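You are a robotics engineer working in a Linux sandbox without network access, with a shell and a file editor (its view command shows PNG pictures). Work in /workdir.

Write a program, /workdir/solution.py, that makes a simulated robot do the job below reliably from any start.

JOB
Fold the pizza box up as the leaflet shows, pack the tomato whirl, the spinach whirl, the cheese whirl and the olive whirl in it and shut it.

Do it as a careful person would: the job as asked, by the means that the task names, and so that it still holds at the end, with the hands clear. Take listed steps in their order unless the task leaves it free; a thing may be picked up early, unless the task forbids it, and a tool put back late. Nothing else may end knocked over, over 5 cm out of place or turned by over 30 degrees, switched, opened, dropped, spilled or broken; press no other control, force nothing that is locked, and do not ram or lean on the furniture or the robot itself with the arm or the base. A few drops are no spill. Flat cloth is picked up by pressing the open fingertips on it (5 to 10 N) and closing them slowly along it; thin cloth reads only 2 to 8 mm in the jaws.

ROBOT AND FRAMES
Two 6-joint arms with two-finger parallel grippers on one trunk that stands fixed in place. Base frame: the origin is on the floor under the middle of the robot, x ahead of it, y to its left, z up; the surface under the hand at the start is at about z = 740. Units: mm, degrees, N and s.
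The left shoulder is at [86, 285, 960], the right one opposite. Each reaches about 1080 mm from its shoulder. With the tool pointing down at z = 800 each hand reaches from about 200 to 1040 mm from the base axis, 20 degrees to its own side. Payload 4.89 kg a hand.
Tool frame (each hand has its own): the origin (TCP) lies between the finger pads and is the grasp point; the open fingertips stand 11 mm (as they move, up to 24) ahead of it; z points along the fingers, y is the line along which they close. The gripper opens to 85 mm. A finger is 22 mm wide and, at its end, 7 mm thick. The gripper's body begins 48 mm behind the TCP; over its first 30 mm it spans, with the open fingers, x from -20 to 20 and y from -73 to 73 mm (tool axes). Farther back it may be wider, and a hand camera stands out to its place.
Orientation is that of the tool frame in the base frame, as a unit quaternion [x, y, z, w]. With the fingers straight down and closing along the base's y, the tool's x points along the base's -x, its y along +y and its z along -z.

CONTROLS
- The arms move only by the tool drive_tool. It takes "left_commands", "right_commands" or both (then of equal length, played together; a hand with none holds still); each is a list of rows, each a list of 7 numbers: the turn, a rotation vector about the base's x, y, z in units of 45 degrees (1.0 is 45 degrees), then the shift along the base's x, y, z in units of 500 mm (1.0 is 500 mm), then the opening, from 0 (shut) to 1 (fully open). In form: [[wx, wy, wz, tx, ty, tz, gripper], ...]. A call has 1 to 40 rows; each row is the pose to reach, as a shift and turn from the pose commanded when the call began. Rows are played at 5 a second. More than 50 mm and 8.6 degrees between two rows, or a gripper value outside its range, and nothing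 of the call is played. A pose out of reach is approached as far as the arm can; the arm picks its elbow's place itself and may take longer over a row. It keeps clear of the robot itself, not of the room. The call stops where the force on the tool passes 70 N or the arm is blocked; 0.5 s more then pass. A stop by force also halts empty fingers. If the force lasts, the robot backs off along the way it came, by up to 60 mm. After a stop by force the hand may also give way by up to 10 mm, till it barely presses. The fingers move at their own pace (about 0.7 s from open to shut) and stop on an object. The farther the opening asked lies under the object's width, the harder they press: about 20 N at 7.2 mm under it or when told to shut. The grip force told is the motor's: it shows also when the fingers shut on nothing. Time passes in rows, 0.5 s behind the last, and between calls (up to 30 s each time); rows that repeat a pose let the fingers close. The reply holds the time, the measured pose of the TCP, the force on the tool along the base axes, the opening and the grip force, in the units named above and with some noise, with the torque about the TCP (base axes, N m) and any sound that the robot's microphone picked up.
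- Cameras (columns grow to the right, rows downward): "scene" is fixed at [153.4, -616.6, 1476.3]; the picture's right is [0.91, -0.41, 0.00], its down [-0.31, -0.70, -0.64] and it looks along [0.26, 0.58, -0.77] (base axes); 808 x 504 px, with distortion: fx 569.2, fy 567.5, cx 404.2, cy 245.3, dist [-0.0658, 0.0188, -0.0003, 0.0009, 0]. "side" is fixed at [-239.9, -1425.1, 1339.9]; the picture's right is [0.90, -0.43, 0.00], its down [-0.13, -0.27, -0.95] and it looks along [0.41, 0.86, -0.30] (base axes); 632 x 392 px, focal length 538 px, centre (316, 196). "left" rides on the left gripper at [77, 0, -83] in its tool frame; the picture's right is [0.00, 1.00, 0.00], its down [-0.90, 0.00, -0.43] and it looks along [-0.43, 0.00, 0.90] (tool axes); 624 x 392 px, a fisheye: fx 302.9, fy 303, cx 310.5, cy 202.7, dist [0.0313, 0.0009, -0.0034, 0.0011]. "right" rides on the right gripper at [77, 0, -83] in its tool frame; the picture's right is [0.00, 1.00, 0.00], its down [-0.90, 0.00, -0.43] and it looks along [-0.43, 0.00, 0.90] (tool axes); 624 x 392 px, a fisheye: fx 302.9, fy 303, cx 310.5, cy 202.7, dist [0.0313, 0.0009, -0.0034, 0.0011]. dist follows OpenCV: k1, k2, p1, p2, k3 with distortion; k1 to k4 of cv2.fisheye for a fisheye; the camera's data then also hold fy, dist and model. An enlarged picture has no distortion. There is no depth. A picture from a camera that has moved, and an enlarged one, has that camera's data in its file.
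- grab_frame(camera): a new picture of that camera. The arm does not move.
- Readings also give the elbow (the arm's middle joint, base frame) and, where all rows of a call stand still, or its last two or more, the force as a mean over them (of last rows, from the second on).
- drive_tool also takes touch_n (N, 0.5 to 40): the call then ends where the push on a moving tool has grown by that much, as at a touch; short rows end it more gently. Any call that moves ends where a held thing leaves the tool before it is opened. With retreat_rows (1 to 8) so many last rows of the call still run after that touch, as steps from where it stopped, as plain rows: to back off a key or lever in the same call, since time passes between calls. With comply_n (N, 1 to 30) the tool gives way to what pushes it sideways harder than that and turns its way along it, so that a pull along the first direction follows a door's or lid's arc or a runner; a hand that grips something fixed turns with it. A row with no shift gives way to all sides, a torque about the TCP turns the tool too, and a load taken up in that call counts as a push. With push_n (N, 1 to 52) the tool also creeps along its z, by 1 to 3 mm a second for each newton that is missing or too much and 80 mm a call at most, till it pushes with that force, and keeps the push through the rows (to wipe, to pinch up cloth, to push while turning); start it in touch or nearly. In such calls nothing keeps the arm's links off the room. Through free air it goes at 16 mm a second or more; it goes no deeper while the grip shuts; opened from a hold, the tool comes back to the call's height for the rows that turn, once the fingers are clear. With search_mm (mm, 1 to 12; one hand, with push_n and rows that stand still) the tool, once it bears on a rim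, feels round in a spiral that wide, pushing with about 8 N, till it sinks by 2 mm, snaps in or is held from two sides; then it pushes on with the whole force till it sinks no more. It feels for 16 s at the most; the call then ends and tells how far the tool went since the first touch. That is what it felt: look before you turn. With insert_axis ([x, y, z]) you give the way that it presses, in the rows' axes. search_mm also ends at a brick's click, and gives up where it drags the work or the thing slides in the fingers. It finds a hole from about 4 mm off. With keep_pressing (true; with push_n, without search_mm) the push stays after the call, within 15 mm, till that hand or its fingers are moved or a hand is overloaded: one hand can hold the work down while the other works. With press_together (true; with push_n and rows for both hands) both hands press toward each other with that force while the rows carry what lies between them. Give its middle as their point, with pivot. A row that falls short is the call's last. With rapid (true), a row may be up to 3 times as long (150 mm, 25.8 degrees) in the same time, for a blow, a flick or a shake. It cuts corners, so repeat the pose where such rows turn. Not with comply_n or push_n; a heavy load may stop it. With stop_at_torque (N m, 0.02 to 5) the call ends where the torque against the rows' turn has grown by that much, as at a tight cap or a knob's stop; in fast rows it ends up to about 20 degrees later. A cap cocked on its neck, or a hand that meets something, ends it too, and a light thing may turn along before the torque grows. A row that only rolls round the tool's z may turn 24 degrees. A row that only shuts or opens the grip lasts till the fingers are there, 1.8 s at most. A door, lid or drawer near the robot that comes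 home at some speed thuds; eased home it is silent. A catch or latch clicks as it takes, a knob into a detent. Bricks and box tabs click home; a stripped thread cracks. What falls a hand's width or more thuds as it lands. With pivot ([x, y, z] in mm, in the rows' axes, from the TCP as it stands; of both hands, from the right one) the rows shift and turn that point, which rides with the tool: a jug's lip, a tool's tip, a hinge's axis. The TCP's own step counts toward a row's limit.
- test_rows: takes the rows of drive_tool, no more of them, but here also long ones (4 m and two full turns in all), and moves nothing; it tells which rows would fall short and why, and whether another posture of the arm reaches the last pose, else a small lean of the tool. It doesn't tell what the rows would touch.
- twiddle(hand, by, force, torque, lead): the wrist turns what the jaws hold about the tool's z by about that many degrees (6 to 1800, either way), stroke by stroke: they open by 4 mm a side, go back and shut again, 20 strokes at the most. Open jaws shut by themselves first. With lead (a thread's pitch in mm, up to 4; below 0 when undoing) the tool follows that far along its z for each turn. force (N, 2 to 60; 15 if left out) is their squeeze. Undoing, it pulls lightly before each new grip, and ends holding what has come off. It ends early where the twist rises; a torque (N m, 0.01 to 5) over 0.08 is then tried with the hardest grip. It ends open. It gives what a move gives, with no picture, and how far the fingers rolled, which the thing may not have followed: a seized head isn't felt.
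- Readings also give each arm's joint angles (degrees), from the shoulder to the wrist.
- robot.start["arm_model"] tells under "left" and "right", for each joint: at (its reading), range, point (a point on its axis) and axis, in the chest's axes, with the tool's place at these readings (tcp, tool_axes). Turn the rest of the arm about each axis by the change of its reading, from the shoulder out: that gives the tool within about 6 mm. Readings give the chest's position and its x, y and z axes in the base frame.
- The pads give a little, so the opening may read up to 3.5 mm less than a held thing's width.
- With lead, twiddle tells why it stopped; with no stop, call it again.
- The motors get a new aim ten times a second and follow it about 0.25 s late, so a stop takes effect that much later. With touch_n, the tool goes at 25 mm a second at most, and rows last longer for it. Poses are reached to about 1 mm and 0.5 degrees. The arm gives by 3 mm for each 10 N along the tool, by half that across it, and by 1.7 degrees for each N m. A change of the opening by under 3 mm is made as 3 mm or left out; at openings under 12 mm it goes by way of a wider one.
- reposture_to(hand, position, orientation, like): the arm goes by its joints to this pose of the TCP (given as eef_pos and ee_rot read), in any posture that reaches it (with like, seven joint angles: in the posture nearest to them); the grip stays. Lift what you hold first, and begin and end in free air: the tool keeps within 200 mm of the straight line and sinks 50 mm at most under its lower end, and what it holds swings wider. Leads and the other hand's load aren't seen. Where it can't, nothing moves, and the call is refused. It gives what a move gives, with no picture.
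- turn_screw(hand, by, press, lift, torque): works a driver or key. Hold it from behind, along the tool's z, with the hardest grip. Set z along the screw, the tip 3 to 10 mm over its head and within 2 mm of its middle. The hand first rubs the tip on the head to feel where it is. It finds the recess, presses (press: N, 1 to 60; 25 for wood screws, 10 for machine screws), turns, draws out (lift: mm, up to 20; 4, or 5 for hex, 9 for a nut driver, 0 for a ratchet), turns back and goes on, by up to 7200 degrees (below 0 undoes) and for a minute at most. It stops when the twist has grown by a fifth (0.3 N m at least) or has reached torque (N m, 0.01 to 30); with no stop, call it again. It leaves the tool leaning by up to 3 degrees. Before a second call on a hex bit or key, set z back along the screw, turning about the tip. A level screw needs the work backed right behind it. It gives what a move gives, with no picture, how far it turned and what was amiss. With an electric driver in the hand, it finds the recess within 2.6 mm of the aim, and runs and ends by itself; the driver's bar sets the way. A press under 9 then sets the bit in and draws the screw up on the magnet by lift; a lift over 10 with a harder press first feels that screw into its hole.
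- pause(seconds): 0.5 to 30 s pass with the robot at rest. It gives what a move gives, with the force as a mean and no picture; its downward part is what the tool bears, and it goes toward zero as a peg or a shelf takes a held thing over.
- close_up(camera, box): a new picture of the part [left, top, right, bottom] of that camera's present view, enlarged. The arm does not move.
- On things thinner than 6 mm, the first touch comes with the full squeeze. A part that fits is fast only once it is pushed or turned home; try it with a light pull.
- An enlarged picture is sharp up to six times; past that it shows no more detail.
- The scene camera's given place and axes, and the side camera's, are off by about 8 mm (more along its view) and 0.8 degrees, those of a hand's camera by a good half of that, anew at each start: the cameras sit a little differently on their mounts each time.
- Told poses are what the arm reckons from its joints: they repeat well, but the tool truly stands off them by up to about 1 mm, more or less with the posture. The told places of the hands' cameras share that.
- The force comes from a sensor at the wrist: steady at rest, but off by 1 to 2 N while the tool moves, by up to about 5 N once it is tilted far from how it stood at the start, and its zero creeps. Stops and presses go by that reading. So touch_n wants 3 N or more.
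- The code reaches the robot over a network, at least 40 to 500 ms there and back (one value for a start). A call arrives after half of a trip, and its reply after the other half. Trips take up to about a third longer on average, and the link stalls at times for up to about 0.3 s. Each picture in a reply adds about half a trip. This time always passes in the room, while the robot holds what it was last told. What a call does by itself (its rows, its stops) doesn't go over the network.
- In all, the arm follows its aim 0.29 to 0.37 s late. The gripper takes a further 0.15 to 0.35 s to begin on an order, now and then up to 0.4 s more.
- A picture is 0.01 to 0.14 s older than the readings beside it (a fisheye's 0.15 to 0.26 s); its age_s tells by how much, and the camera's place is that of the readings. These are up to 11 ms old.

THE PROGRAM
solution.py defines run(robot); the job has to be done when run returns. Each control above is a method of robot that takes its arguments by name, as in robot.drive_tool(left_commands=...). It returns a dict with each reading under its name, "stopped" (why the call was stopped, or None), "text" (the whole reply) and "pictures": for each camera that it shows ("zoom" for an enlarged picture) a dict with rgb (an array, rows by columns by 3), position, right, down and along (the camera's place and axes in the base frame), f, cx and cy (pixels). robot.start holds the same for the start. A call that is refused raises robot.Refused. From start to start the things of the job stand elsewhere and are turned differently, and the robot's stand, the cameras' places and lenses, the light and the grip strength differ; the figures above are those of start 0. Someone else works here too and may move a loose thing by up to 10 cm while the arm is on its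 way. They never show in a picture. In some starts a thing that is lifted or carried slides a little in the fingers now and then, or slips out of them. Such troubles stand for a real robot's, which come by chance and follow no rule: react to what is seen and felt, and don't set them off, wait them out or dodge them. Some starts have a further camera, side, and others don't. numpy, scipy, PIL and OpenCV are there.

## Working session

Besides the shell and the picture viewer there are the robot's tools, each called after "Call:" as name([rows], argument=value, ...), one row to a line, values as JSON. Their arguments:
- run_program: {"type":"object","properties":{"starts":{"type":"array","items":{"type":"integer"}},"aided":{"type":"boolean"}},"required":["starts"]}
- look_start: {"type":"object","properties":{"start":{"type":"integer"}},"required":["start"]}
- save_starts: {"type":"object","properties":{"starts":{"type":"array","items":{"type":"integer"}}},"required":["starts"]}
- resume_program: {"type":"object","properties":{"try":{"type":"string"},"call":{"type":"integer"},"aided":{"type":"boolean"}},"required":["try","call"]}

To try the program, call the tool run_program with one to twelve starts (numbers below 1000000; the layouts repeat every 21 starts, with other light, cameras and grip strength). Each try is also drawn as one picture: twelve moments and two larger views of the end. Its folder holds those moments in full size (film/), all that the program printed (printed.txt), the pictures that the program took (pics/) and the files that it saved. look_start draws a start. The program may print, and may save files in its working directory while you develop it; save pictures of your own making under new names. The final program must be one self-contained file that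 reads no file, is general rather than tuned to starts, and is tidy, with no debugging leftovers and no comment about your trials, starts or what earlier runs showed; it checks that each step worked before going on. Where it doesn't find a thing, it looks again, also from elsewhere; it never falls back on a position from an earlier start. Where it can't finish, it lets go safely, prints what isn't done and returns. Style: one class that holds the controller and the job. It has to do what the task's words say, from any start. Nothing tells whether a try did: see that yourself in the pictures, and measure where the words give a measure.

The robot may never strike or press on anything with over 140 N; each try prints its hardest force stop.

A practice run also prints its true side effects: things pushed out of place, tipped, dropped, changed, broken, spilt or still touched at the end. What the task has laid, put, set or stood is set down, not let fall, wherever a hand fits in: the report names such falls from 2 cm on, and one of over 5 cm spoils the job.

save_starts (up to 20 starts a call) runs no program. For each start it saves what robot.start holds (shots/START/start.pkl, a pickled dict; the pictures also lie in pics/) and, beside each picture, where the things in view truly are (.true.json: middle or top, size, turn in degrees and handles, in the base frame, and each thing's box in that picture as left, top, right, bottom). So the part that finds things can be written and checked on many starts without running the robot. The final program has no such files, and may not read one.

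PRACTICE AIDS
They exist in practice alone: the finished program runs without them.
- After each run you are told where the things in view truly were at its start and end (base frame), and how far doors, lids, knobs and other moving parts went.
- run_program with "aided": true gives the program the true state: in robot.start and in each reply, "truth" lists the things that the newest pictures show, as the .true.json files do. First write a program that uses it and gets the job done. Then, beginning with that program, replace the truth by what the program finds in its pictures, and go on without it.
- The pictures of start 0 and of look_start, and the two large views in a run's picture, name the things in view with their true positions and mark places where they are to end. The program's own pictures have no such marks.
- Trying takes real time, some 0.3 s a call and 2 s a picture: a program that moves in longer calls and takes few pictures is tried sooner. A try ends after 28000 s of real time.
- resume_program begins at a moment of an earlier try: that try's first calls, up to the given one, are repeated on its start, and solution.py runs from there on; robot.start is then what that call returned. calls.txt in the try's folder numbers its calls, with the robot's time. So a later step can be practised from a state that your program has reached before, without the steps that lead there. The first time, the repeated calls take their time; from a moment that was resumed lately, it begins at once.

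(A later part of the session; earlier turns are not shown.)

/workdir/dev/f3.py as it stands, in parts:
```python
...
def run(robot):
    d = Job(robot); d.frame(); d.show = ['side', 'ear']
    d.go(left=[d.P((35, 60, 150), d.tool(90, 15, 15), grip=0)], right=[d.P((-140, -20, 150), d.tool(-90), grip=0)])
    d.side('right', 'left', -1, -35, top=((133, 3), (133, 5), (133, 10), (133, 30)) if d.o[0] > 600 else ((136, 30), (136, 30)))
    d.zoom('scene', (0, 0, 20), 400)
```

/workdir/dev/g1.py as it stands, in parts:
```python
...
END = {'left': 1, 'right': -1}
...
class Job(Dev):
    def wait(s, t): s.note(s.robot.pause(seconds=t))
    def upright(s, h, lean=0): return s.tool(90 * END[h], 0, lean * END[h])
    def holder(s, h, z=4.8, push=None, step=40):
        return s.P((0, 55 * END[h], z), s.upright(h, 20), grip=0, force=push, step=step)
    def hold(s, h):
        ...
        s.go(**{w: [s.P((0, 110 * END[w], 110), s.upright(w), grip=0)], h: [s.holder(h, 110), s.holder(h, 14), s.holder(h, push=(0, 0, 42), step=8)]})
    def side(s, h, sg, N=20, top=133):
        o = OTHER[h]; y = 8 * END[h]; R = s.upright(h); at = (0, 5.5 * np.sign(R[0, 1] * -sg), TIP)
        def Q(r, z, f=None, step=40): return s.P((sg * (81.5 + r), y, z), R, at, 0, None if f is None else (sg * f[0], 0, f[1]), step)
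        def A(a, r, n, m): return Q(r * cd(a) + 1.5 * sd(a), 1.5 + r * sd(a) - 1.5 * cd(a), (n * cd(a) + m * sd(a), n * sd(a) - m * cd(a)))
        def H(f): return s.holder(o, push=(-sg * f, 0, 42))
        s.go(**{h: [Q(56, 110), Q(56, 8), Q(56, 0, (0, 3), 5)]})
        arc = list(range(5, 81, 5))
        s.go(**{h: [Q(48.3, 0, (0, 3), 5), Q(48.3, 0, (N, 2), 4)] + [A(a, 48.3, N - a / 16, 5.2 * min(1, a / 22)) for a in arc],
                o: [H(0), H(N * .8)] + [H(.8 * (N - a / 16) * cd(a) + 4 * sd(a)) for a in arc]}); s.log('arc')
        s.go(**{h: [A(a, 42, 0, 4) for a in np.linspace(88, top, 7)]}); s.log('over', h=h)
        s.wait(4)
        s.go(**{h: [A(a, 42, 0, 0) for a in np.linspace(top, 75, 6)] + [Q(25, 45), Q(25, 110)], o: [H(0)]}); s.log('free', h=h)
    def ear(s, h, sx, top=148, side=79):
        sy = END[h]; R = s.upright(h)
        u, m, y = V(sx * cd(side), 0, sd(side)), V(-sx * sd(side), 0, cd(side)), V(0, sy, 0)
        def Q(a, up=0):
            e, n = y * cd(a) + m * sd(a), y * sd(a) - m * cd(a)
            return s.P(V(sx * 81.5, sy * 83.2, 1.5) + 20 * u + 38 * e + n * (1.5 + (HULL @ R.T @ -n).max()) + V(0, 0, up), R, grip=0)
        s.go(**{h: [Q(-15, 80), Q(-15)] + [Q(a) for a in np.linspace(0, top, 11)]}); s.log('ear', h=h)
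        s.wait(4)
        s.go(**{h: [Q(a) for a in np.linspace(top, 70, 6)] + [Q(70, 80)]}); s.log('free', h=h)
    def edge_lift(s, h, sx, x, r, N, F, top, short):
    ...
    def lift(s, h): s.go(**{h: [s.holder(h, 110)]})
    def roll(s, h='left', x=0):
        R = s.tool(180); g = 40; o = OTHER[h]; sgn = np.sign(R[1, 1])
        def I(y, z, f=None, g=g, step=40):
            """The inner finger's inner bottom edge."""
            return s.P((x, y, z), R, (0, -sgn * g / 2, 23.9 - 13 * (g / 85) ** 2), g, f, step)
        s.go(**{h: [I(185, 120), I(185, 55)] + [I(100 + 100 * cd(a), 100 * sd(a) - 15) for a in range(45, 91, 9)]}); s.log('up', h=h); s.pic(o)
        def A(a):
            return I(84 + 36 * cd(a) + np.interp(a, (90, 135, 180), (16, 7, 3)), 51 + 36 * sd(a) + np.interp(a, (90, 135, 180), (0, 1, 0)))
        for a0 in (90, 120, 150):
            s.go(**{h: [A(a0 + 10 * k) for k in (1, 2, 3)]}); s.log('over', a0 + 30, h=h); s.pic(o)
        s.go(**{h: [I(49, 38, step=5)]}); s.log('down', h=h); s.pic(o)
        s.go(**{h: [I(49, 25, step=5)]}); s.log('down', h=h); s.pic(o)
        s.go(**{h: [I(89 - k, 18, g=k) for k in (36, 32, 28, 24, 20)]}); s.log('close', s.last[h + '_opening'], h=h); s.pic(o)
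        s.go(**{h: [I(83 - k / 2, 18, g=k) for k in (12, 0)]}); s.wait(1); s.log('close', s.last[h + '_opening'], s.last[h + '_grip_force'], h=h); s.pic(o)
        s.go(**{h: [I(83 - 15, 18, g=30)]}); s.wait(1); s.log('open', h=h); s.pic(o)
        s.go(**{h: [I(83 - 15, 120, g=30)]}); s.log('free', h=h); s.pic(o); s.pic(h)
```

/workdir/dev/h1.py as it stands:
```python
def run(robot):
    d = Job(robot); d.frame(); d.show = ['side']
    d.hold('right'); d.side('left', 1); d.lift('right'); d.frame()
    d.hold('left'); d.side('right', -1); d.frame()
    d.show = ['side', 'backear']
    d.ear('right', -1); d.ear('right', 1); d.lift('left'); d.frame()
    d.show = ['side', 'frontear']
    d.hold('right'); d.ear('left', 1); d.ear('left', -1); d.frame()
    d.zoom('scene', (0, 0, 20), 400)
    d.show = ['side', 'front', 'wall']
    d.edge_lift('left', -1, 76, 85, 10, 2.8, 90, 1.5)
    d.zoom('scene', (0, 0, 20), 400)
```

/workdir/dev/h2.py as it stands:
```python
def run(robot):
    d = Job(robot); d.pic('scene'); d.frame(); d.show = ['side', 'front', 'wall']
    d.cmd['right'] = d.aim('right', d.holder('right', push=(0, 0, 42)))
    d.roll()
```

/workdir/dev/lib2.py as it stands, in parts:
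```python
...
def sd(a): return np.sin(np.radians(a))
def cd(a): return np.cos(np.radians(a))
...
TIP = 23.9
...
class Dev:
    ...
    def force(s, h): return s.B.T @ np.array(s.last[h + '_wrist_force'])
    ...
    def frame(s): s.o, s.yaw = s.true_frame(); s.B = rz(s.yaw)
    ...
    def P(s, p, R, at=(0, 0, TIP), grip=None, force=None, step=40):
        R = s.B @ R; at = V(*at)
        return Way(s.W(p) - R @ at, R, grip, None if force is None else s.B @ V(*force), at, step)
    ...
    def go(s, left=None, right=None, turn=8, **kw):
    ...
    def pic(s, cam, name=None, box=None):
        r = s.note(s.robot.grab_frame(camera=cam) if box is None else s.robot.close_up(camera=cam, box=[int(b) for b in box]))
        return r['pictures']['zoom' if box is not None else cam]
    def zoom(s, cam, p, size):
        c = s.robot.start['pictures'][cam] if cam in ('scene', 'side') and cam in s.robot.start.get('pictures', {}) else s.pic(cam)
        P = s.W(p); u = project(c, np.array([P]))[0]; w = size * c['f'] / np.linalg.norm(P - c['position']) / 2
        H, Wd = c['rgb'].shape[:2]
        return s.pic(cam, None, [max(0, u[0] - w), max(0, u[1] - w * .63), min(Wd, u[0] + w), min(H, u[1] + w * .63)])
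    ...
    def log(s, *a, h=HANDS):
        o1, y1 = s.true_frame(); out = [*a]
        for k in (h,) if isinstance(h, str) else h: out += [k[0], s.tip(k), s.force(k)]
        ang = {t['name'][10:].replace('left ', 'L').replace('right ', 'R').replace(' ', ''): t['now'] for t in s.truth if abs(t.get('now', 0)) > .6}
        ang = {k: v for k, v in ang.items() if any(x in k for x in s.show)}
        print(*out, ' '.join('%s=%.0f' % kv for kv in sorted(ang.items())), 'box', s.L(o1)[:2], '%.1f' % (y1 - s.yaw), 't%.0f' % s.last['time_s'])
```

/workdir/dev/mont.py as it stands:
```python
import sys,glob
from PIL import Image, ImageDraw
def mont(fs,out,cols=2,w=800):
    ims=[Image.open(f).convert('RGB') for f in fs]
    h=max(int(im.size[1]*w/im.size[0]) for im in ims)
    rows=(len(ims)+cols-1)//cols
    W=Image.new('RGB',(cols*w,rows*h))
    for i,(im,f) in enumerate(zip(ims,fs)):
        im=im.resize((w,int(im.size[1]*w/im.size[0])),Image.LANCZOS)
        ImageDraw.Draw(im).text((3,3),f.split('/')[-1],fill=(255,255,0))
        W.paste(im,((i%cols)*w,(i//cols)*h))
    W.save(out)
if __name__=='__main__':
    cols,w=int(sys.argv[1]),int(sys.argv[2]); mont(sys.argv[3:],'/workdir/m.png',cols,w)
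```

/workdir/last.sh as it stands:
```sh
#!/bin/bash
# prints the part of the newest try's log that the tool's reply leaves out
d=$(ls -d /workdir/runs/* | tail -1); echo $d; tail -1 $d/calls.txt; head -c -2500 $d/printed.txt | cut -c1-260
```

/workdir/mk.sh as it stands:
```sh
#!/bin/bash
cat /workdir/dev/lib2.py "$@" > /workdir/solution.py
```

Call:
resume_program(try="016_start5", call=35, aided=true)

```text
start 5: the program ran to its end; ended at 148 s after 24 calls; force stops 0; side effects: pizza box is still touched; picture: runs/017_start5/film.png
truly, at the start (base frame, mm): pizza box middle [621.0, -59.0, 741.0], turned 176.0 degrees; tomato whirl middle [577.0, 349.0, 761.0], turned 125.0 degrees; pizza box inside top [621.0, -61.0, 743.0], turned 176.0 degrees; spinach whirl middle [626.0, 279.0, 761.0], turned -165.0 degrees; cheese whirl middle [651.0, 401.0, 761.0], turned -95.0 degrees; olive whirl middle [700.0, 330.0, 761.0], turned -25.0 degrees; cooling board middle [638.0, 340.0, 745.0], turned 125.0 degrees; pizza box right side middle [516.0, -52.0, 741.0], turned to 0.0 degrees (shut 90.0, open 0.0); pizza box right back ear middle [509.0, -162.0, 741.0], turned to 0.0 degrees (shut 90.0, open 0.0); pizza box back wall middle [614.0, -170.0, 741.0], turned to -0.0 degrees (shut 90.0, open 0.0); pizza box right front ear middle [524.0, 60.0, 741.0], turned to -0.0 degrees (shut 90.0, open 0.0); pizza box front wall middle [629.0, 51.0, 741.0], turned to -0.0 degrees (shut 90.0, open 0.0); pizza box wall top middle [631.0, 78.0, 741.0], turned to -0.0 degrees (shut 90.0, open 0.0); pizza box left side middle [727.0, -67.0, 741.0], turned to 0.0 degrees (shut 90.0, open 0.0); pizza box inner wall middle [633.0, 105.0, 741.0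], turned to 0.0 degrees (shut 90.0, open 0.0); pizza box left back ear middle [719.0, -177.0, 741.0], turned to 0.0 degrees (shut 90.0, open 0.0)
truly, at the end (base frame, mm): pizza box middle [622.0, -61.0, 741.0], turned 176.0 degrees; tomato whirl middle [577.0, 349.0, 761.0], turned 125.0 degrees; pizza box inside top [622.0, -62.0, 743.0], turned 176.0 degrees; spinach whirl middle [626.0, 279.0, 761.0], turned -165.0 degrees; cheese whirl middle [651.0, 401.0, 761.0], turned -95.0 degrees; olive whirl middle [700.0, 330.0, 761.0], turned -25.0 degrees; pizza box back wall middle [614.0, -171.0, 742.0], turned to 0.5 degrees (shut 90.0, open 0.0); pizza box left back ear middle [676.0, -151.0, 771.0], turned to 83.0 degrees (shut 90.0, open 0.0); pizza box right back ear middle [555.0, -142.0, 771.0], turned to 83.3 degrees (shut 90.0, open 0.0); pizza box inner wall middle [630.0, 47.0, 810.0], turned to 1.5 degrees (shut 90.0, open 0.0); pizza box wall top middle [630.0, 53.0, 784.0], turned to 47.5 degrees (shut 90.0, open 0.0); pizza box left side middle [708.0, -67.0, 765.0], turned to 77.6 degrees (shut 90.0, open 0.0); pizza box right side middle [535.0, -54.0, 765.0], turned to 76.7 degrees (shut 90.0, open 0.0); pizza box front wall middle [629.0, 40.0, 761.0], turned to 54.1 degrees (shut 90.0, open 0.0); pizza box left front ear middle [686.0, 21.0, 771.0], turned to 83.3 degrees (shut 90.0, open 0.0); pizza box right front ear middle [570.0, 30.0, 772.0], turned to 83.9 degrees (shut 90.0, open 0.0)
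truly, parts that move: pizza box right side turns from 90 (shut) to 0 (open) degrees: 0 at the start, 0 to 132.5 on the way, 76.7 at the end; pizza box right back ear turns from 90 (shut) to 0 (open) degrees: 0 at the start, 0 to 144.3 on the way, 83.3 at the end; pizza box back wall turns from 90 (shut) to 0 (open) degrees: -0 at the start, -0 to 0.7 on the way, 0.5 at the end; pizza box right front ear turns from 90 (shut) to 0 (open) degrees: -0 at the start, -0 to 145.1 on the way, 83.9 at the end; pizza box front wall turns from 90 (shut) to 0 (open) degrees: -0 at the start, -0 to 97.1 on the way, 54.1 at the end; pizza box wall top turns from 90 (shut) to 0 (open) degrees: -0 at the start, -0 to 82.5 on the way, 47.5 at the end; pizza box left side turns from 90 (shut) to 0 (open) degrees: 0 at the start, 0 to 134.2 on the way, 77.6 at the end; pizza box inner wall turns from 90 (shut) to 0 (open) degrees: 0 at the start, 0 to 13.1 on the way, 1.5 at the end
up l [  0.  100.6  84.9] [-0.2  0.1 -0.3] Lfrontear=89 Lside=73 Rfrontear=88 Rside=72 frontwall=87 innerwall=4 walltop=4 box [ 0.1 -0. ] -0.1 t121
over 120 l [ 0.6 76.4 83.9] [-0.7  2.   0.6] Lfrontear=110 Lside=73 Rfrontear=108 Rside=72 frontwall=96 innerwall=9 walltop=11 box [ 0.1 -0. ] -0.1 t123
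over 150 l [ 0.6 58.4 72.3] [0.7 0.9 4.9] Lfrontear=116 Lside=71 Rfrontear=115 Rside=71 frontwall=97 innerwall=13 walltop=32 box [ 0.1 -0. ] -0.1 t124
over 180 l [ 0.8 48.3 57.8] [-1.2 -4.5 11.9] Lfrontear=127 Lside=76 Rfrontear=127 Rside=76 frontwall=97 innerwall=13 walltop=57 box [ 0.1 -0. ] -0.1 t126
down l [ 1.4 48.7 42.3] [-0.6  1.4  7.9] Lfrontear=124 Lside=81 Rfrontear=124 Rside=81 frontwall=94 innerwall=9 walltop=68 box [ 0.1 -0. ] -0.1 t129
down l [ 2.3 50.4 29.1] [-0.4  4.7  9.4] Lfrontear=120 Lside=81 Rfrontear=121 Rside=81 frontwall=94 innerwall=8 walltop=68 box [ 0.1 -0. ] -0.1 t131
close 44.4 l [ 2.1 66.7 24. ] [ 3.2 -2.3 10.4] Lfrontear=111 Lside=82 Rfrontear=110 Rside=82 frontwall=85 innerwall=12 walltop=75 box [ 0.1 -0. ] -0.1 t134
close 43.9 7.6 l [ 1.9 81.7 22.4] [ 2.6 -1.   8.5] Lfrontear=105 Lside=84 Rfrontear=104 Rside=84 frontwall=79 innerwall=11 walltop=82 box [ 0.1 -0. ] -0.1 t142
open l [ 1.9 66.9 24. ] [ 1.8 -0.9 10.4] Lfrontear=104 Lside=84 Rfrontear=104 Rside=84 frontwall=79 innerwall=11 walltop=82 box [ 0.1 -0. ] -0.1 t145
STOPPED stopped in row 3 (left hand): the held thing left the tool; the commanded pose is now the measured one
free l [  1.2  67.8 109.1] [-0.8 -0.6 -0.3] Lfrontear=83 Lside=78 Rfrontear=84 Rside=77 backwall=1 frontwall=54 innerwall=2 walltop=48 box [ 0.1 -0.4] 0.1 t147
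```

```bash
cd /workdir; ls runs/017_start5/pics/*.png; python3 dev/mont.py 3 520 $(ls runs/017_start5/pics/*_right.png | tail -10 | head -9)
```

```text
runs/017_start5/pics/053_scene.png
runs/017_start5/pics/055_right.png
runs/017_start5/pics/057_right.png
runs/017_start5/pics/060_right.png
runs/017_start5/pics/062_right.png
runs/017_start5/pics/064_right.png
runs/017_start5/pics/067_right.png
runs/017_start5/pics/069_right.png
runs/017_start5/pics/073_right.png
runs/017_start5/pics/076_right.png
runs/017_start5/pics/078_right.png
runs/017_start5/pics/079_left.png
```

View /workdir/m.png

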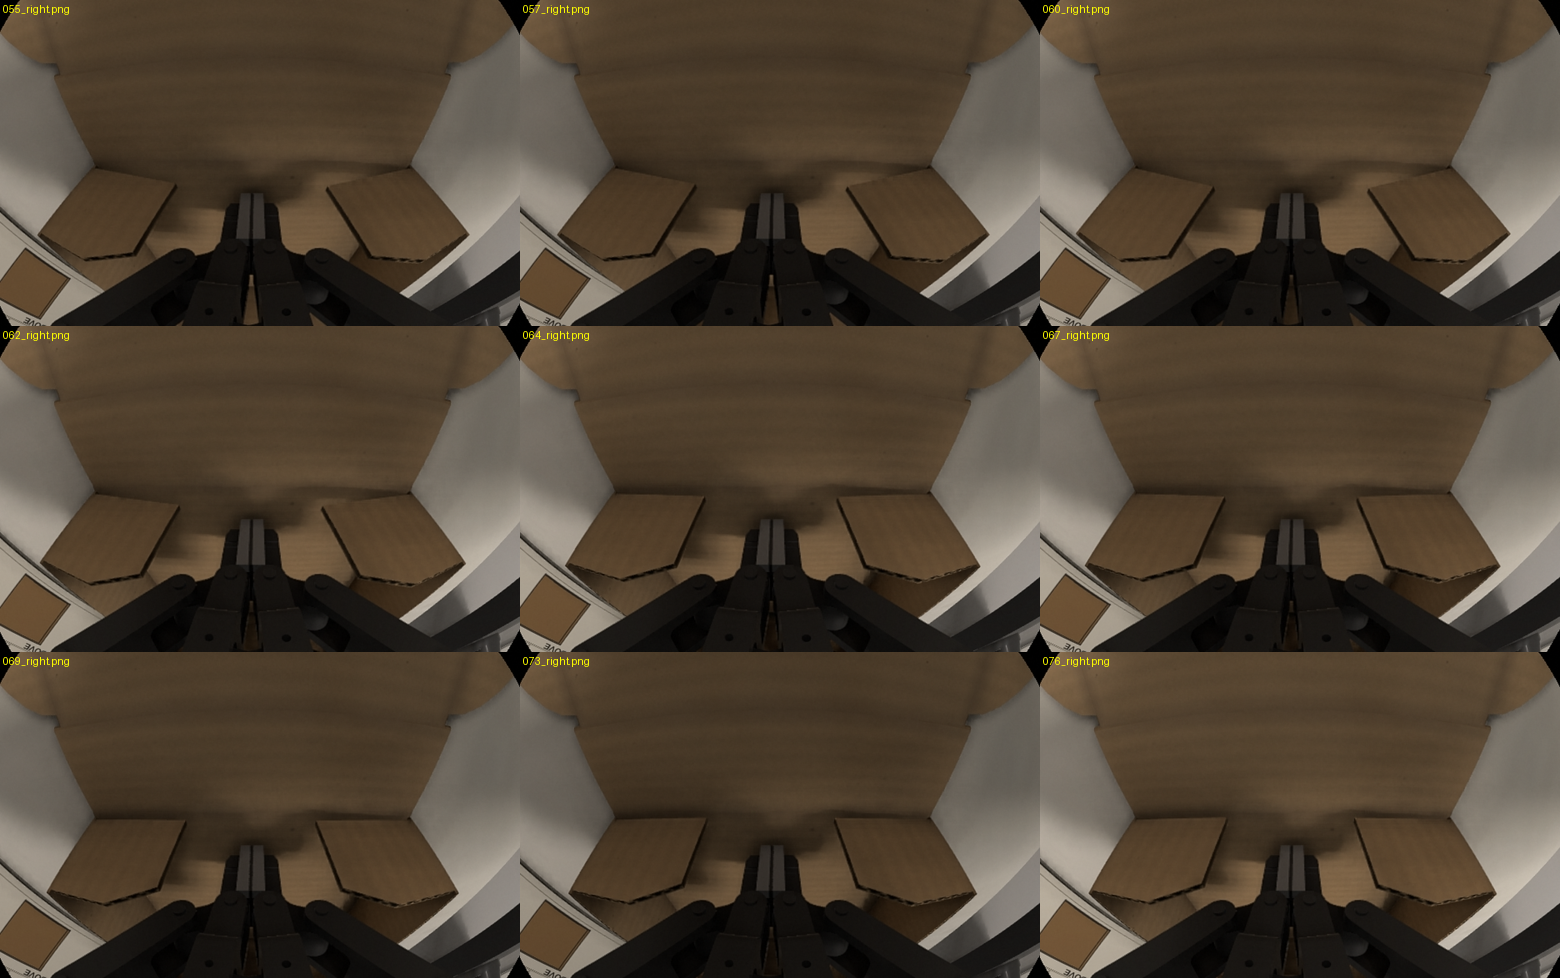

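```bash
cd /workdir; ls runs/017_start5/film; python3 - <<'E'
from PIL import Image
import glob
for f in sorted(glob.glob('runs/017_start5/film/*'))[:2]: print(f,Image.open(f).size)
E
python3 dev/mont.py 2 700 runs/017_start5/pics/079_left.png $(ls runs/017_start5/film/* | sed -n '8p;10p;12p')
```

```text
00_0s.png
01_14s.png
02_29s.png
03_44s.png
04_58s.png
05_73s.png
06_88s.png
07_104s.png
08_117s.png
09_124s.png
10_140s.png
11_148s.png
runs/017_start5/film/00_0s.png (640, 400)
runs/017_start5/film/01_14s.png (640, 400)
```

View /workdir/m.png

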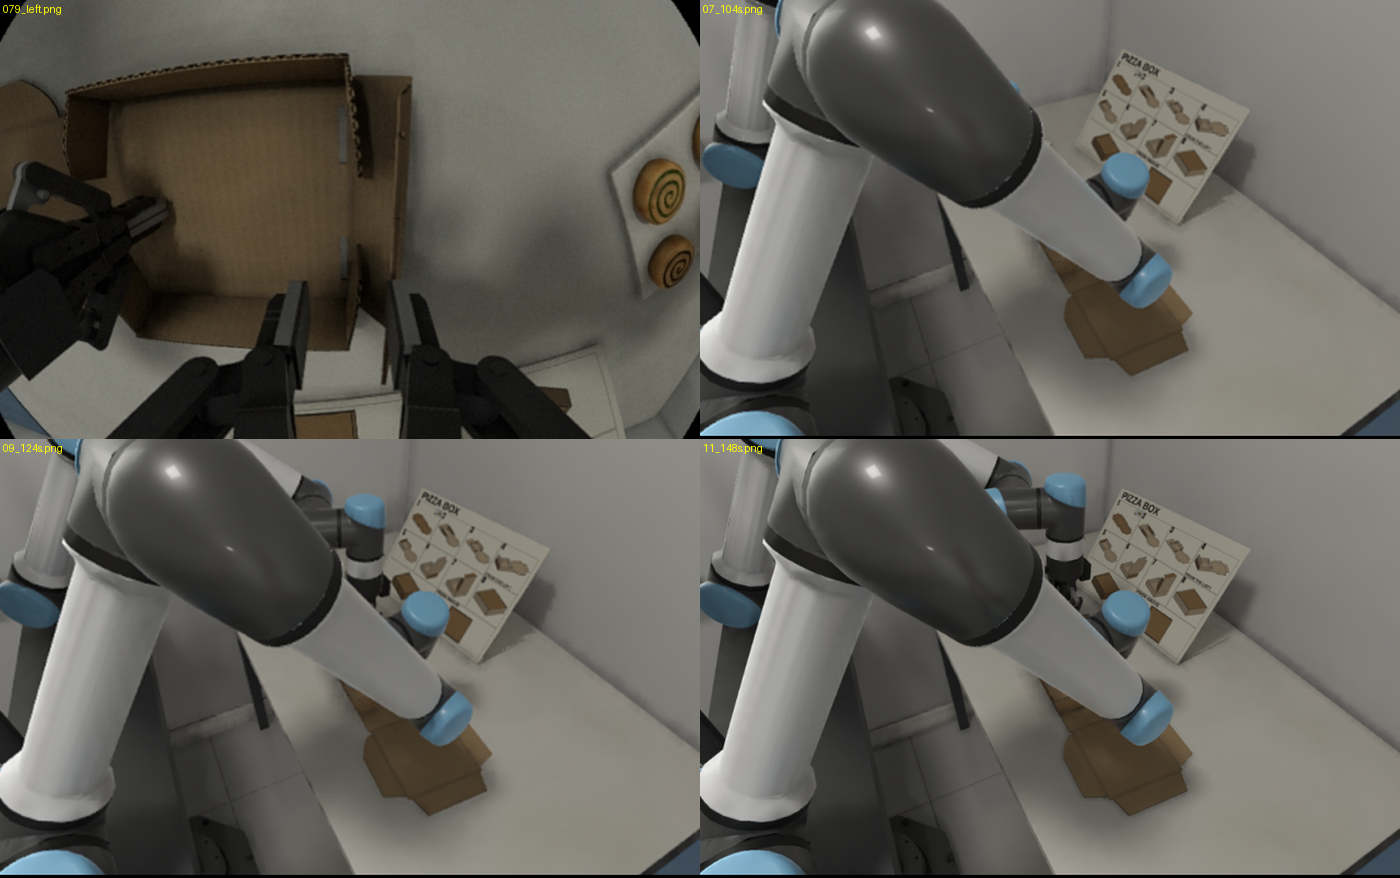

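View /workdir/r_a.png

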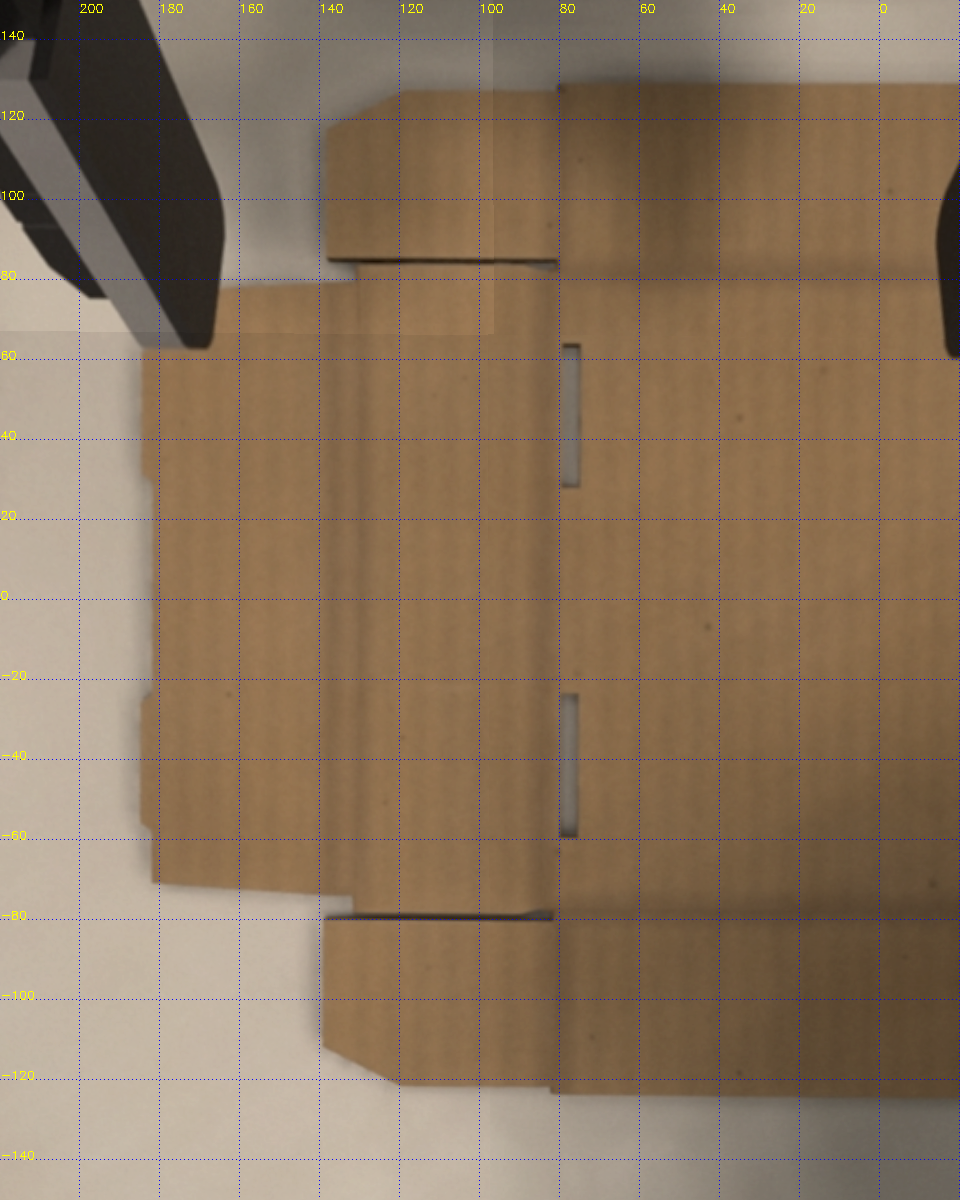

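```bash
cd /workdir
python3 - <<'E'
s=open('/workdir/dev/g1.py').read()
s=s[:s.index("    def roll(")]
s+='''    def roll(s):
        RL, RR = s.upright('left'), s.upright('right', 28); xl, xr = 35, -35
        def Lp(y, z, f=None, step=40): return s.P((xl, y, z), RL, (-11, 0, TIP), 0, f, step)
        def Rp(y, z, f=None, step=40): return s.P((xr, y, z), RR, (-11, 0, TIP), 0, f, step)
        s.go(left=[Lp(172, 120), Lp(172, 50)] + [Lp(88 + 100 * cd(a), 100 * sd(a) - 14) for a in range(45, 91, 9)]); s.log('up', h='left')
        def A(a): return Lp(np.interp(a, (90, 180), (88, 84)) + 39 * cd(a), 51.5 + 35 * sd(a), (0, 5 * sd(a), -8 * cd(a)))
        for a0 in (90, 120, 150):
            s.go(left=[A(a0 + 10 * k) for k in (1, 2, 3)]); s.log('over', a0 + 30, h='left')
        s.go(right=[s.holder('right', 60), Rp(0, 85), Rp(48, 75), Rp(48, 59, (0, -2, 4), 5)]); s.log('take')
        s.go(left=[Lp(45, 62), Lp(75, 62), Lp(75, 51, (0, 0, 25), 4)]); s.log('top')
        def B(a, f=6): return Rp(79.6 - 33 * cd(a) - 1.5 * sd(a), 49.5 - 33 * sd(a) + 1.5 * cd(a), (0, -f * sd(a), f * cd(a)))
        for a0 in (0, 30, 60):
            s.go(right=[B(a0 + 10 * k) for k in (0, 1, 2, 3)], left=[Lp(75, 51, (0, 3 + a0 / 20, 25))]); s.log('down', a0 + 30)
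        s.go(right=[B(90, 16)._replace(step=2)], left=[Lp(75, 51, (0, 10, 25))]); s.log('home')
        s.wait(2)
        s.go(right=[Rp(50, 20, step=10)], left=[Lp(75, 51, (0, 0, 25))]); s.log('off')
        s.go(right=[Rp(30, 60), s.holder('right', 150)], left=[Lp(75, 70), Lp(100, 150)]); s.log('free'); s.pic('left'); s.pic('right')
'''
open('/workdir/dev/g1.py','w').write(s)
E
./mk.sh dev/g1.py dev/h2.py
```

```text
(no output)
```

Call:
resume_program(try="016_start5", call=35, aided=true)

```text
start 5: the program ran to its end; ended at 149 s after 16 calls; force stops 5, the hardest at 89 N; side effects: none; picture: runs/018_start5/film.png
truly, at the start (base frame, mm): pizza box middle [621.0, -59.0, 741.0], turned 176.0 degrees; tomato whirl middle [577.0, 349.0, 761.0], turned 125.0 degrees; pizza box inside top [621.0, -61.0, 743.0], turned 176.0 degrees; spinach whirl middle [626.0, 279.0, 761.0], turned -165.0 degrees; cheese whirl middle [651.0, 401.0, 761.0], turned -95.0 degrees; olive whirl middle [700.0, 330.0, 761.0], turned -25.0 degrees; cooling board middle [638.0, 340.0, 745.0], turned 125.0 degrees; pizza box right side middle [516.0, -52.0, 741.0], turned to 0.0 degrees (shut 90.0, open 0.0); pizza box right back ear middle [509.0, -162.0, 741.0], turned to 0.0 degrees (shut 90.0, open 0.0); pizza box back wall middle [614.0, -170.0, 741.0], turned to -0.0 degrees (shut 90.0, open 0.0); pizza box right front ear middle [524.0, 60.0, 741.0], turned to -0.0 degrees (shut 90.0, open 0.0); pizza box front wall middle [629.0, 51.0, 741.0], turned to -0.0 degrees (shut 90.0, open 0.0); pizza box wall top middle [631.0, 78.0, 741.0], turned to -0.0 degrees (shut 90.0, open 0.0); pizza box left side middle [727.0, -67.0, 741.0], turned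 to 0.0 degrees (shut 90.0, open 0.0); pizza box inner wall middle [633.0, 105.0, 741.0], turned to 0.0 degrees (shut 90.0, open 0.0); pizza box left back ear middle [719.0, -177.0, 741.0], turned to 0.0 degrees (shut 90.0, open 0.0)
truly, at the end (base frame, mm): pizza box middle [622.0, -97.0, 741.0], turned 175.0 degrees; tomato whirl middle [577.0, 349.0, 761.0], turned 125.0 degrees; pizza box inside top [622.0, -99.0, 743.0], turned 175.0 degrees; spinach whirl middle [626.0, 279.0, 761.0], turned -165.0 degrees; cheese whirl middle [651.0, 401.0, 761.0], turned -95.0 degrees; olive whirl middle [700.0, 330.0, 761.0], turned -25.0 degrees; pizza box inner wall middle [632.0, 9.0, 811.0], turned to 26.3 degrees (shut 90.0, open 0.0); pizza box wall top middle [632.0, 16.0, 785.0], turned to 24.2 degrees (shut 90.0, open 0.0); pizza box left front ear middle [688.0, -17.0, 771.0], turned to 83.5 degrees (shut 90.0, open 0.0); pizza box front wall middle [631.0, 2.0, 762.0], turned to 56.5 degrees (shut 90.0, open 0.0); pizza box right back ear middle [554.0, -178.0, 771.0], turned to 83.1 degrees (shut 90.0, open 0.0); pizza box left back ear middle [674.0, -189.0, 771.0], turned to 82.8 degrees (shut 90.0, open 0.0); pizza box right side middle [535.0, -90.0, 765.0], turned to 76.7 degrees (shut 90.0, open 0.0); pizza box left side middle [708.0, -105.0, 765.0], turned to 77.6 degrees (shut 90.0, open 0.0); pizza box right front ear middle [571.0, -6.0, 772.0], turned to 84.1 degrees (shut 90.0, open 0.0); pizza box back wall middle [612.0, -208.0, 741.0], turned to -0.0 degrees (shut 90.0, open 0.0)
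truly, parts that move: pizza box right side turns from 90 (shut) to 0 (open) degrees: 0 at the start, 0 to 79.8 on the way, 76.7 at the end; pizza box right back ear turns from 90 (shut) to 0 (open) degrees: 0 at the start, 0 to 83.3 on the way, 83.1 at the end; pizza box back wall turns from 90 (shut) to 0 (open) degrees: -0 at the start, -0 to 0.5 on the way, -0 at the end; pizza box right front ear turns from 90 (shut) to 0 (open) degrees: -0 at the start, -0 to 137.8 on the way, 84.1 at the end; pizza box front wall turns from 90 (shut) to 0 (open) degrees: -0 at the start, -0 to 99.2 on the way, 56.5 at the end; pizza box wall top turns from 90 (shut) to 0 (open) degrees: -0 at the start, -0 to 48.7 on the way, 24.2 at the end; pizza box left side turns from 90 (shut) to 0 (open) degrees: 0 at the start, 0 to 79.7 on the way, 77.6 at the end; pizza box inner wall turns from 90 (shut) to 0 (open) degrees: 0 at the start, 0 to 50.4 on the way, 26.3 at the end
60.4] [-6.5  6.5 26.3] Lfrontear=129 Lside=74 Rfrontear=130 Rside=73 frontwall=99 innerwall=18 walltop=49 box [ 0.1 -0. ] -0.1 t127
take l [35.6 45.6 57.2] [-3.9  5.3 21.8] r [-34.9  48.5  68.9] [-6.8 -7.2 28.7] Lfrontear=132 Lside=75 Rfrontear=134 Rside=74 frontwall=99 innerwall=37 walltop=38 box [ 0.5 -0.8] -0.1 t130
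top l [35.8 77.4 51.8] [-1.4  5.5 28.2] r [-35.   48.9  67.1] [-4.3 -4.4 24.3] Lfrontear=135 Lside=77 Rfrontear=136 Rside=76 frontwall=98 innerwall=39 walltop=40 box [ 0.9 -0.8] -0.1 t132
STOPPED stopped in row 4 (right hand): the force on the tool passed its limit at 78 N (the readings are from after the stop); the commanded pose is now the measured one
down 30 l [36.8 78.7 52. ] [-2.3  1.4  5.4] r [-34.3  49.4  67.1] [-3.4 -3.9  8.8] Lfrontear=135 Lside=77 Rfrontear=136 Rside=76 frontwall=98 innerwall=42 walltop=39 box [ 1.3 -0.7] -0.1 t134
STOPPED stopped in row 3 (right hand): the force on the tool passed its limit at 88 N (the readings are from after the stop); the commanded pose is now the measured one
down 60 l [38.1 79.  51.7] [-2.   1.8  5.1] r [-33.4  50.4  66.5] [-3.6 -2.5  9.1] Lfrontear=136 Lside=77 Rfrontear=137 Rside=77 frontwall=98 innerwall=44 walltop=38 box [ 1.8 -1.1] -0.4 t135
STOPPED stopped in row 3 (right hand): the force on the tool passed its limit at 89 N (the readings are from after the stop); the commanded pose is now the measured one
down 90 l [38.5 79.2 49.6] [ 0.  -0.1  0.8] r [-31.7  51.2  65.9] [-2.9 -4.1 10.6] Lfrontear=136 Lside=77 Rfrontear=136 Rside=77 frontwall=97 innerwall=46 walltop=36 box [ 2.8 -2. ] -1.1 t137
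STOPPED stopped in row 18 (right hand): the force on the tool passed its limit at 72 N (the readings are from after the stop); the commanded pose is now the measured one
home l [39.3 80.1 49.3] [-2.2  0.5  4.5] r [-29.3  58.3  64.3] [-2.  -4.   7.5] Lfrontear=137 Lside=79 Rfrontear=137 Rside=79 frontwall=96 innerwall=50 walltop=36 box [ 3.  -1.2] -1.3 t141
STOPPED stopped in row 5 (right hand): the force on the tool passed its limit at 86 N (the readings are from after the stop); the commanded pose is now the measured one
off l [39.2 79.7 49.4] [-2.   2.2  5.7] r [-29.   57.2  64.7] [-2.5 -3.   7.7] Lfrontear=138 Lside=80 Rfrontear=138 Rside=80 frontwall=96 innerwall=47 walltop=39 box [ 3.6 -1.6] -1.4 t145
free l [ 35.1 100.3 149.9] [-0.3 -1.1 -0.3] r [ -0.3 -55.  148.7] [-0.2 -0.8  0.4] Lfrontear=84 Lside=78 Rfrontear=84 Rside=77 frontwall=56 innerwall=26 walltop=24 box [  3.4 -37.1] -1.1 t148
```

```bash
cd /workdir && python3 - <<'E'
s=open('/workdir/dev/g1.py').read()
s=s.replace("def holder(s, h, z=4.8, push=None, step=40):\n        return s.P((0, 55 * END[h], z), s.upright(h, 20), grip=0,","def holder(s, h, z=2.2, push=None, step=40):\n        return s.P((0, 62 * END[h], z), s.upright(h, 20), (11, 0, TIP), grip=0,")
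s=s.replace("N=20, top=133","N=20, top=137").replace("s.wait(4)\n        s.go(**{h: [A(a, 42, 0, 0)","s.wait(6)\n        s.go(**{h: [A(a, 42, 0, 0)")
s=s.replace("top=148, side=79","top=138, side=80").replace("+ 20 * u + 38 * e","+ np.interp(a, (60, 100), (18, 2)) * u + 38 * e").replace("def Q(a, up=0):\n            e, n","def Q(a, up=0):\n            e, n").replace("np.linspace(top, 70, 6)] + [Q(70, 80)]","np.linspace(top, 62, 6)] + [Q(62, 80)]")
a=s.index("        def A(a): return Lp(np.interp"); b=s.index("        s.go(right=[s.holder('right', 60)")
s=s[:a]+'''        for y, z in ((76, 85), (64, 80), (54, 72), (58, 68), (62, 66), (60, 62), (56, 57), (53, 53)):
            s.go(left=[Lp(y, z, (0, 4 if z > 75 else 0, 6 if z < 75 else 2), 6)]); s.log('over', y, z, h='left')
        assert s.force('left')[2] < 15
'''+s[b:]
open('/workdir/dev/g1.py','w').write(s)
s=open('/workdir/dev/h1.py').read()
s=s.replace("    d.zoom('scene', (0, 0, 20), 400)\n","")+"    d.frame(); d.roll()\n"
s=s.replace("d.show = ['side']","d.show = ['side', 'ear']")
open('/workdir/dev/h1.py','w').write(s)
E
./mk.sh dev/g1.py dev/h1.py
```

```text
(no output)
```

Call:
run_program(starts=[5], aided=true)

```text
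start 5: the program crashed; ended at 136 s after 43 calls; force stops 0; side effects: pizza box is still touched; pizza box inner is still touched; picture: runs/019_start5/film.png
truly, at the start (base frame, mm): pizza box middle [621.0, -59.0, 741.0], turned 176.0 degrees; tomato whirl middle [577.0, 349.0, 761.0], turned 125.0 degrees; pizza box inside top [621.0, -61.0, 743.0], turned 176.0 degrees; spinach whirl middle [626.0, 279.0, 761.0], turned -165.0 degrees; cheese whirl middle [651.0, 401.0, 761.0], turned -95.0 degrees; olive whirl middle [700.0, 330.0, 761.0], turned -25.0 degrees; cooling board middle [638.0, 340.0, 745.0], turned 125.0 degrees; pizza box right side middle [516.0, -52.0, 741.0], turned to 0.0 degrees (shut 90.0, open 0.0); pizza box right back ear middle [509.0, -162.0, 741.0], turned to 0.0 degrees (shut 90.0, open 0.0); pizza box back wall middle [614.0, -170.0, 741.0], turned to -0.0 degrees (shut 90.0, open 0.0); pizza box right front ear middle [524.0, 60.0, 741.0], turned to -0.0 degrees (shut 90.0, open 0.0); pizza box front wall middle [629.0, 51.0, 741.0], turned to -0.0 degrees (shut 90.0, open 0.0); pizza box wall top middle [631.0, 78.0, 741.0], turned to -0.0 degrees (shut 90.0, open 0.0); pizza box left side middle [727.0, -67.0, 741.0], turned to 0.0 degrees (shut 90.0, open 0.0); pizza box inner wall middle [633.0, 105.0, 741.0], turned to 0.0 degrees (shut 90.0, open 0.0); pizza box left back ear middle [719.0, -177.0, 741.0], turned to 0.0 degrees (shut 90.0, open 0.0)
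truly, at the end (base frame, mm): pizza box middle [621.0, -59.0, 741.0], turned 176.0 degrees; tomato whirl middle [577.0, 349.0, 761.0], turned 125.0 degrees; pizza box inside top [621.0, -61.0, 743.0], turned 176.0 degrees; spinach whirl middle [626.0, 279.0, 761.0], turned -165.0 degrees; cheese whirl middle [651.0, 401.0, 761.0], turned -95.0 degrees; olive whirl middle [700.0, 330.0, 761.0], turned -25.0 degrees; pizza box inner wall middle [625.0, -6.0, 799.0], turned to 13.1 degrees (shut 90.0, open 0.0); pizza box wall top middle [627.0, 20.0, 791.0], turned to 56.5 degrees (shut 90.0, open 0.0); pizza box back wall middle [613.0, -169.0, 741.0], turned to 0.5 degrees (shut 90.0, open 0.0); pizza box left front ear middle [687.0, 6.0, 770.0], turned to 117.7 degrees (shut 90.0, open 0.0); pizza box right back ear middle [554.0, -141.0, 770.0], turned to 81.5 degrees (shut 90.0, open 0.0); pizza box left back ear middle [675.0, -151.0, 770.0], turned to 80.8 degrees (shut 90.0, open 0.0); pizza box front wall middle [627.0, 25.0, 766.0], turned to 95.3 degrees (shut 90.0, open 0.0); pizza box left side middle [707.0, -65.0, 765.0], turned to 78.3 degrees (shut 90.0, open 0.0); pizza box right side middle [535.0, -53.0, 765.0], turned to 77.5 degrees (shut 90.0, open 0.0); pizza box right front ear middle [564.0, 14.0, 770.0], turned to 119.7 degrees (shut 90.0, open 0.0)
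truly, parts that move: pizza box right side turns from 90 (shut) to 0 (open) degrees: 0 at the start, 0 to 136 on the way, 77.5 at the end; pizza box right back ear turns from 90 (shut) to 0 (open) degrees: 0 at the start, -3 to 141.2 on the way, 81.5 at the end; pizza box back wall turns from 90 (shut) to 0 (open) degrees: -0 at the start, -0 to 0.5 on the way, 0.5 at the end; pizza box right front ear turns from 90 (shut) to 0 (open) degrees: -0 at the start, -3.1 to 141.5 on the way, 119.7 at the end; pizza box front wall turns from 90 (shut) to 0 (open) degrees: -0 at the start, -0 to 95.9 on the way, 95.3 at the end; pizza box wall top turns from 90 (shut) to 0 (open) degrees: -0 at the start, -0 to 56.5 on the way, 56.5 at the end; pizza box left side turns from 90 (shut) to 0 (open) degrees: 0 at the start, 0 to 136.5 on the way, 78.3 at the end; pizza box inner wall turns from 90 (shut) to 0 (open) degrees: 0 at the start, 0 to 13.1 on the way, 13.1 at the end
   7. ] r [ -0.2 -62.7   2.2] [ 8.1 -2.1 54.4] Lside=80 Rfrontear=82 Rside=79 box [0.2 0. ] 0.0 t110
arc 30 l [-74.2 160.2  41.2] [-7.5  3.  -1.7] Lside=80 Rfrontear=82 Rside=79 frontwall=26 innerwall=4 walltop=6 box [0.8 0. ] -0.7 t112
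arc 60 l [-74.2 128.2  72.1] [-6.6  1.8 -0.2] Lside=80 Rfrontear=82 Rside=79 frontwall=56 innerwall=4 walltop=6 box [1.  0.1] -0.7 t114
arc 90 l [-74.3  87.1  83.2] [-9.4  1.2 -0.9] Lfrontear=89 Lside=78 Rfrontear=89 Rside=78 frontwall=86 innerwall=4 walltop=6 box [1.  0.1] -0.7 t116
free l [-86.8 134.4 117.8] [-0.  -1.1  0.2] Lfrontear=82 Lside=78 Rfrontear=82 Rside=78 innerwall=1 walltop=1 box [ 1.1 -0.3] -0.9 t121
up l [34.9 88.3 85.6] [-1.4  1.1 -0.4] Lfrontear=89 Lside=77 Rfrontear=89 Rside=77 frontwall=87 innerwall=3 walltop=4 box [-0.1  0.1] 0.1 t126
over 76 85 l [34.8 75.3 84. ] [-0.2  2.9  1.9] Lfrontear=102 Lside=77 Rfrontear=102 Rside=77 frontwall=93 innerwall=7 walltop=9 box [-0.1  0.1] 0.1 t127
over 64 80 l [35.1 63.9 80.1] [-0.9  3.5  1.4] Lfrontear=120 Lside=76 Rfrontear=120 Rside=76 frontwall=96 innerwall=12 walltop=17 box [-0.1  0.1] 0.1 t129
over 54 72 l [34.6 54.  70.4] [1.  1.3 4.8] Lfrontear=117 Lside=75 Rfrontear=120 Rside=76 frontwall=96 innerwall=12 walltop=39 box [-0.1  0.1] 0.1 t130
over 58 68 l [34.8 56.8 67.5] [-0.8 -0.7  6.1] Lfrontear=111 Lside=74 Rfrontear=112 Rside=76 frontwall=95 innerwall=12 walltop=43 box [-0.1  0.1] 0.1 t131
over 62 66 l [34.3 61.7 65.5] [-1.4 -0.4  6.2] Lfrontear=110 Lside=74 Rfrontear=110 Rside=76 frontwall=95 innerwall=11 walltop=44 box [-0.1  0.1] 0.1 t132
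over 60 62 l [34.7 59.6 62.4] [-0.1  0.4  7.7] Lfrontear=113 Lside=76 Rfrontear=113 Rside=77 frontwall=95 innerwall=11 walltop=51 box [-0.1  0.1] 0.1 t134
over 56 57 l [34.4 58.  60. ] [-3.3  7.7 13.4] Lfrontear=116 Lside=78 Rfrontear=119 Rside=77 frontwall=95 innerwall=12 walltop=55 box [-0.1  0.1] 0.1 t135
over 53 53 l [34.7 57.5 58.9] [-6.4 14.8 20.6] Lfrontear=118 Lside=78 Rfrontear=120 Rside=77 frontwall=95 innerwall=13 walltop=56 box [-0.1 -0.1] 0.1 t136
Traceback (most recent call last):
  File "solution.py", line 215, in run
    d.frame(); d.roll()
               ~~~~~~^^
  File "solution.py", line 195, in roll
    assert s.force('left')[2] < 15
           ^^^^^^^^^^^^^^^^^^^^^^^
AssertionError
```

```bash
cd /workdir; ./last.sh
```

```text
/workdir/runs/019_start5
43 135.9 s drive_tool
arc l [90.1  8.6 47.1] [ 6.2 -0.9 12.5] r [ -1.5 -62.1   2.1] [-10.3   0.6  49.2] Lside=79 box [0. 0.] 0.0 t14
over l [52.   8.2 31.5] [ 4.2 -1.7  2.9] Lbackear=-2 Lfrontear=-2 Lside=136 box [0. 0.] 0.0 t16
free l [106.3   7.8 110.3] [-0.6  0.3 -0.6] Lbackear=-1 Lfrontear=-1 Lside=80 box [0.2 0. ] 0.0 t26
arc l [-0.8 62.5  2.4] [ 5.  -2.7 48.6] r [-90.7  -8.3  46.7] [-6.7  0.1 10.4] Lbackear=-1 Lfrontear=-1 Lside=80 Rside=78 box [0.2 0. ] 0.0 t39
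over r [-51.6  -8.3  31.3] [-2.8 -1.2  5.1] Lbackear=-1 Lfrontear=-1 Lside=80 Rbackear=-2 Rfrontear=-2 Rside=135 box [0.2 0. ] 0.0 t42
free r [-107.1   -7.6  110. ] [ 0.1 -0.6 -0.1] Lbackear=-1 Lfrontear=-1 Lside=80 Rbackear=-1 Rfrontear=-1 Rside=80 box [0.2 0.2] -0.0 t51
ear r [-45.9 -64.6   9.9] [ 0.2 -0.9  0.7] Lbackear=-1 Lside=80 Rbackear=141 Rside=88 box [0.2 0. ] 0.2 t55
free r [ -59.  -115.1  102.6] [-0.6 -0.2 -0.5] Lside=80 Rbackear=82 Rside=79 box [0.4 0. ] 0.2 t62
ear r [ 46.3 -63.9  10.5] [-0.4 -1.3  1. ] Lbackear=140 Lside=86 Rbackear=82 Rside=79 box [0.4 0. ] 0.2 t67
free r [  58.5 -115.1  102.5] [ 0.5 -0.5  0. ] Lbackear=81 Lside=79 Rbackear=82 Rside=79 box [0.4 0.2] 0.2 t74
ear l [46.4 64.5  9.6] [-0.3  0.5  1.4] Lfrontear=142 Lside=90 Rfrontear=-1 Rside=79 box [0. 0.] 0.0 t85
free l [ 58.4 115.3 103.2] [-0.2 -0.9 -0.4] Lfrontear=82 Lside=80 Rside=79 box [0. 0.] 0.0 t92
ear l [-46.3  64.9   9.9] [0.  1.3 1.2] Lfrontear=82 Lside=80 Rfrontear=141 Rside=89 box [0.2 0. ] -0.0 t97
free l [-59.1 114.9 102.2] [-0.3 -1.1  0. ] Lfrontear=82 Lside=80 Rfrontear=82 Rside=79 box [0.2 0. ] -0.0 t104
down l [-85.  171.9   0.2] [-3.2  0.7  7.5] Lside=80 Rfrontear=82 Rside=79 box [0. 0.] 0.0 t108
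push l [-76.1 171.7   0.3] [-11.7   0.1
```

Call:
save_starts(starts=[26,47,68,89])

```text
shots/26: start.pkl, pics/000_scene.true.json, pics/000_right.true.json, pics/000_left.true.json, pics/000_side.true.json
shots/47: start.pkl, pics/000_scene.true.json, pics/000_right.true.json, pics/000_left.true.json, pics/000_side.true.json
shots/68: start.pkl, pics/000_scene.true.json, pics/000_right.true.json, pics/000_left.true.json, pics/000_side.true.json
shots/89: start.pkl, pics/000_scene.true.json, pics/000_right.true.json, pics/000_left.true.json, pics/000_side.true.json
```

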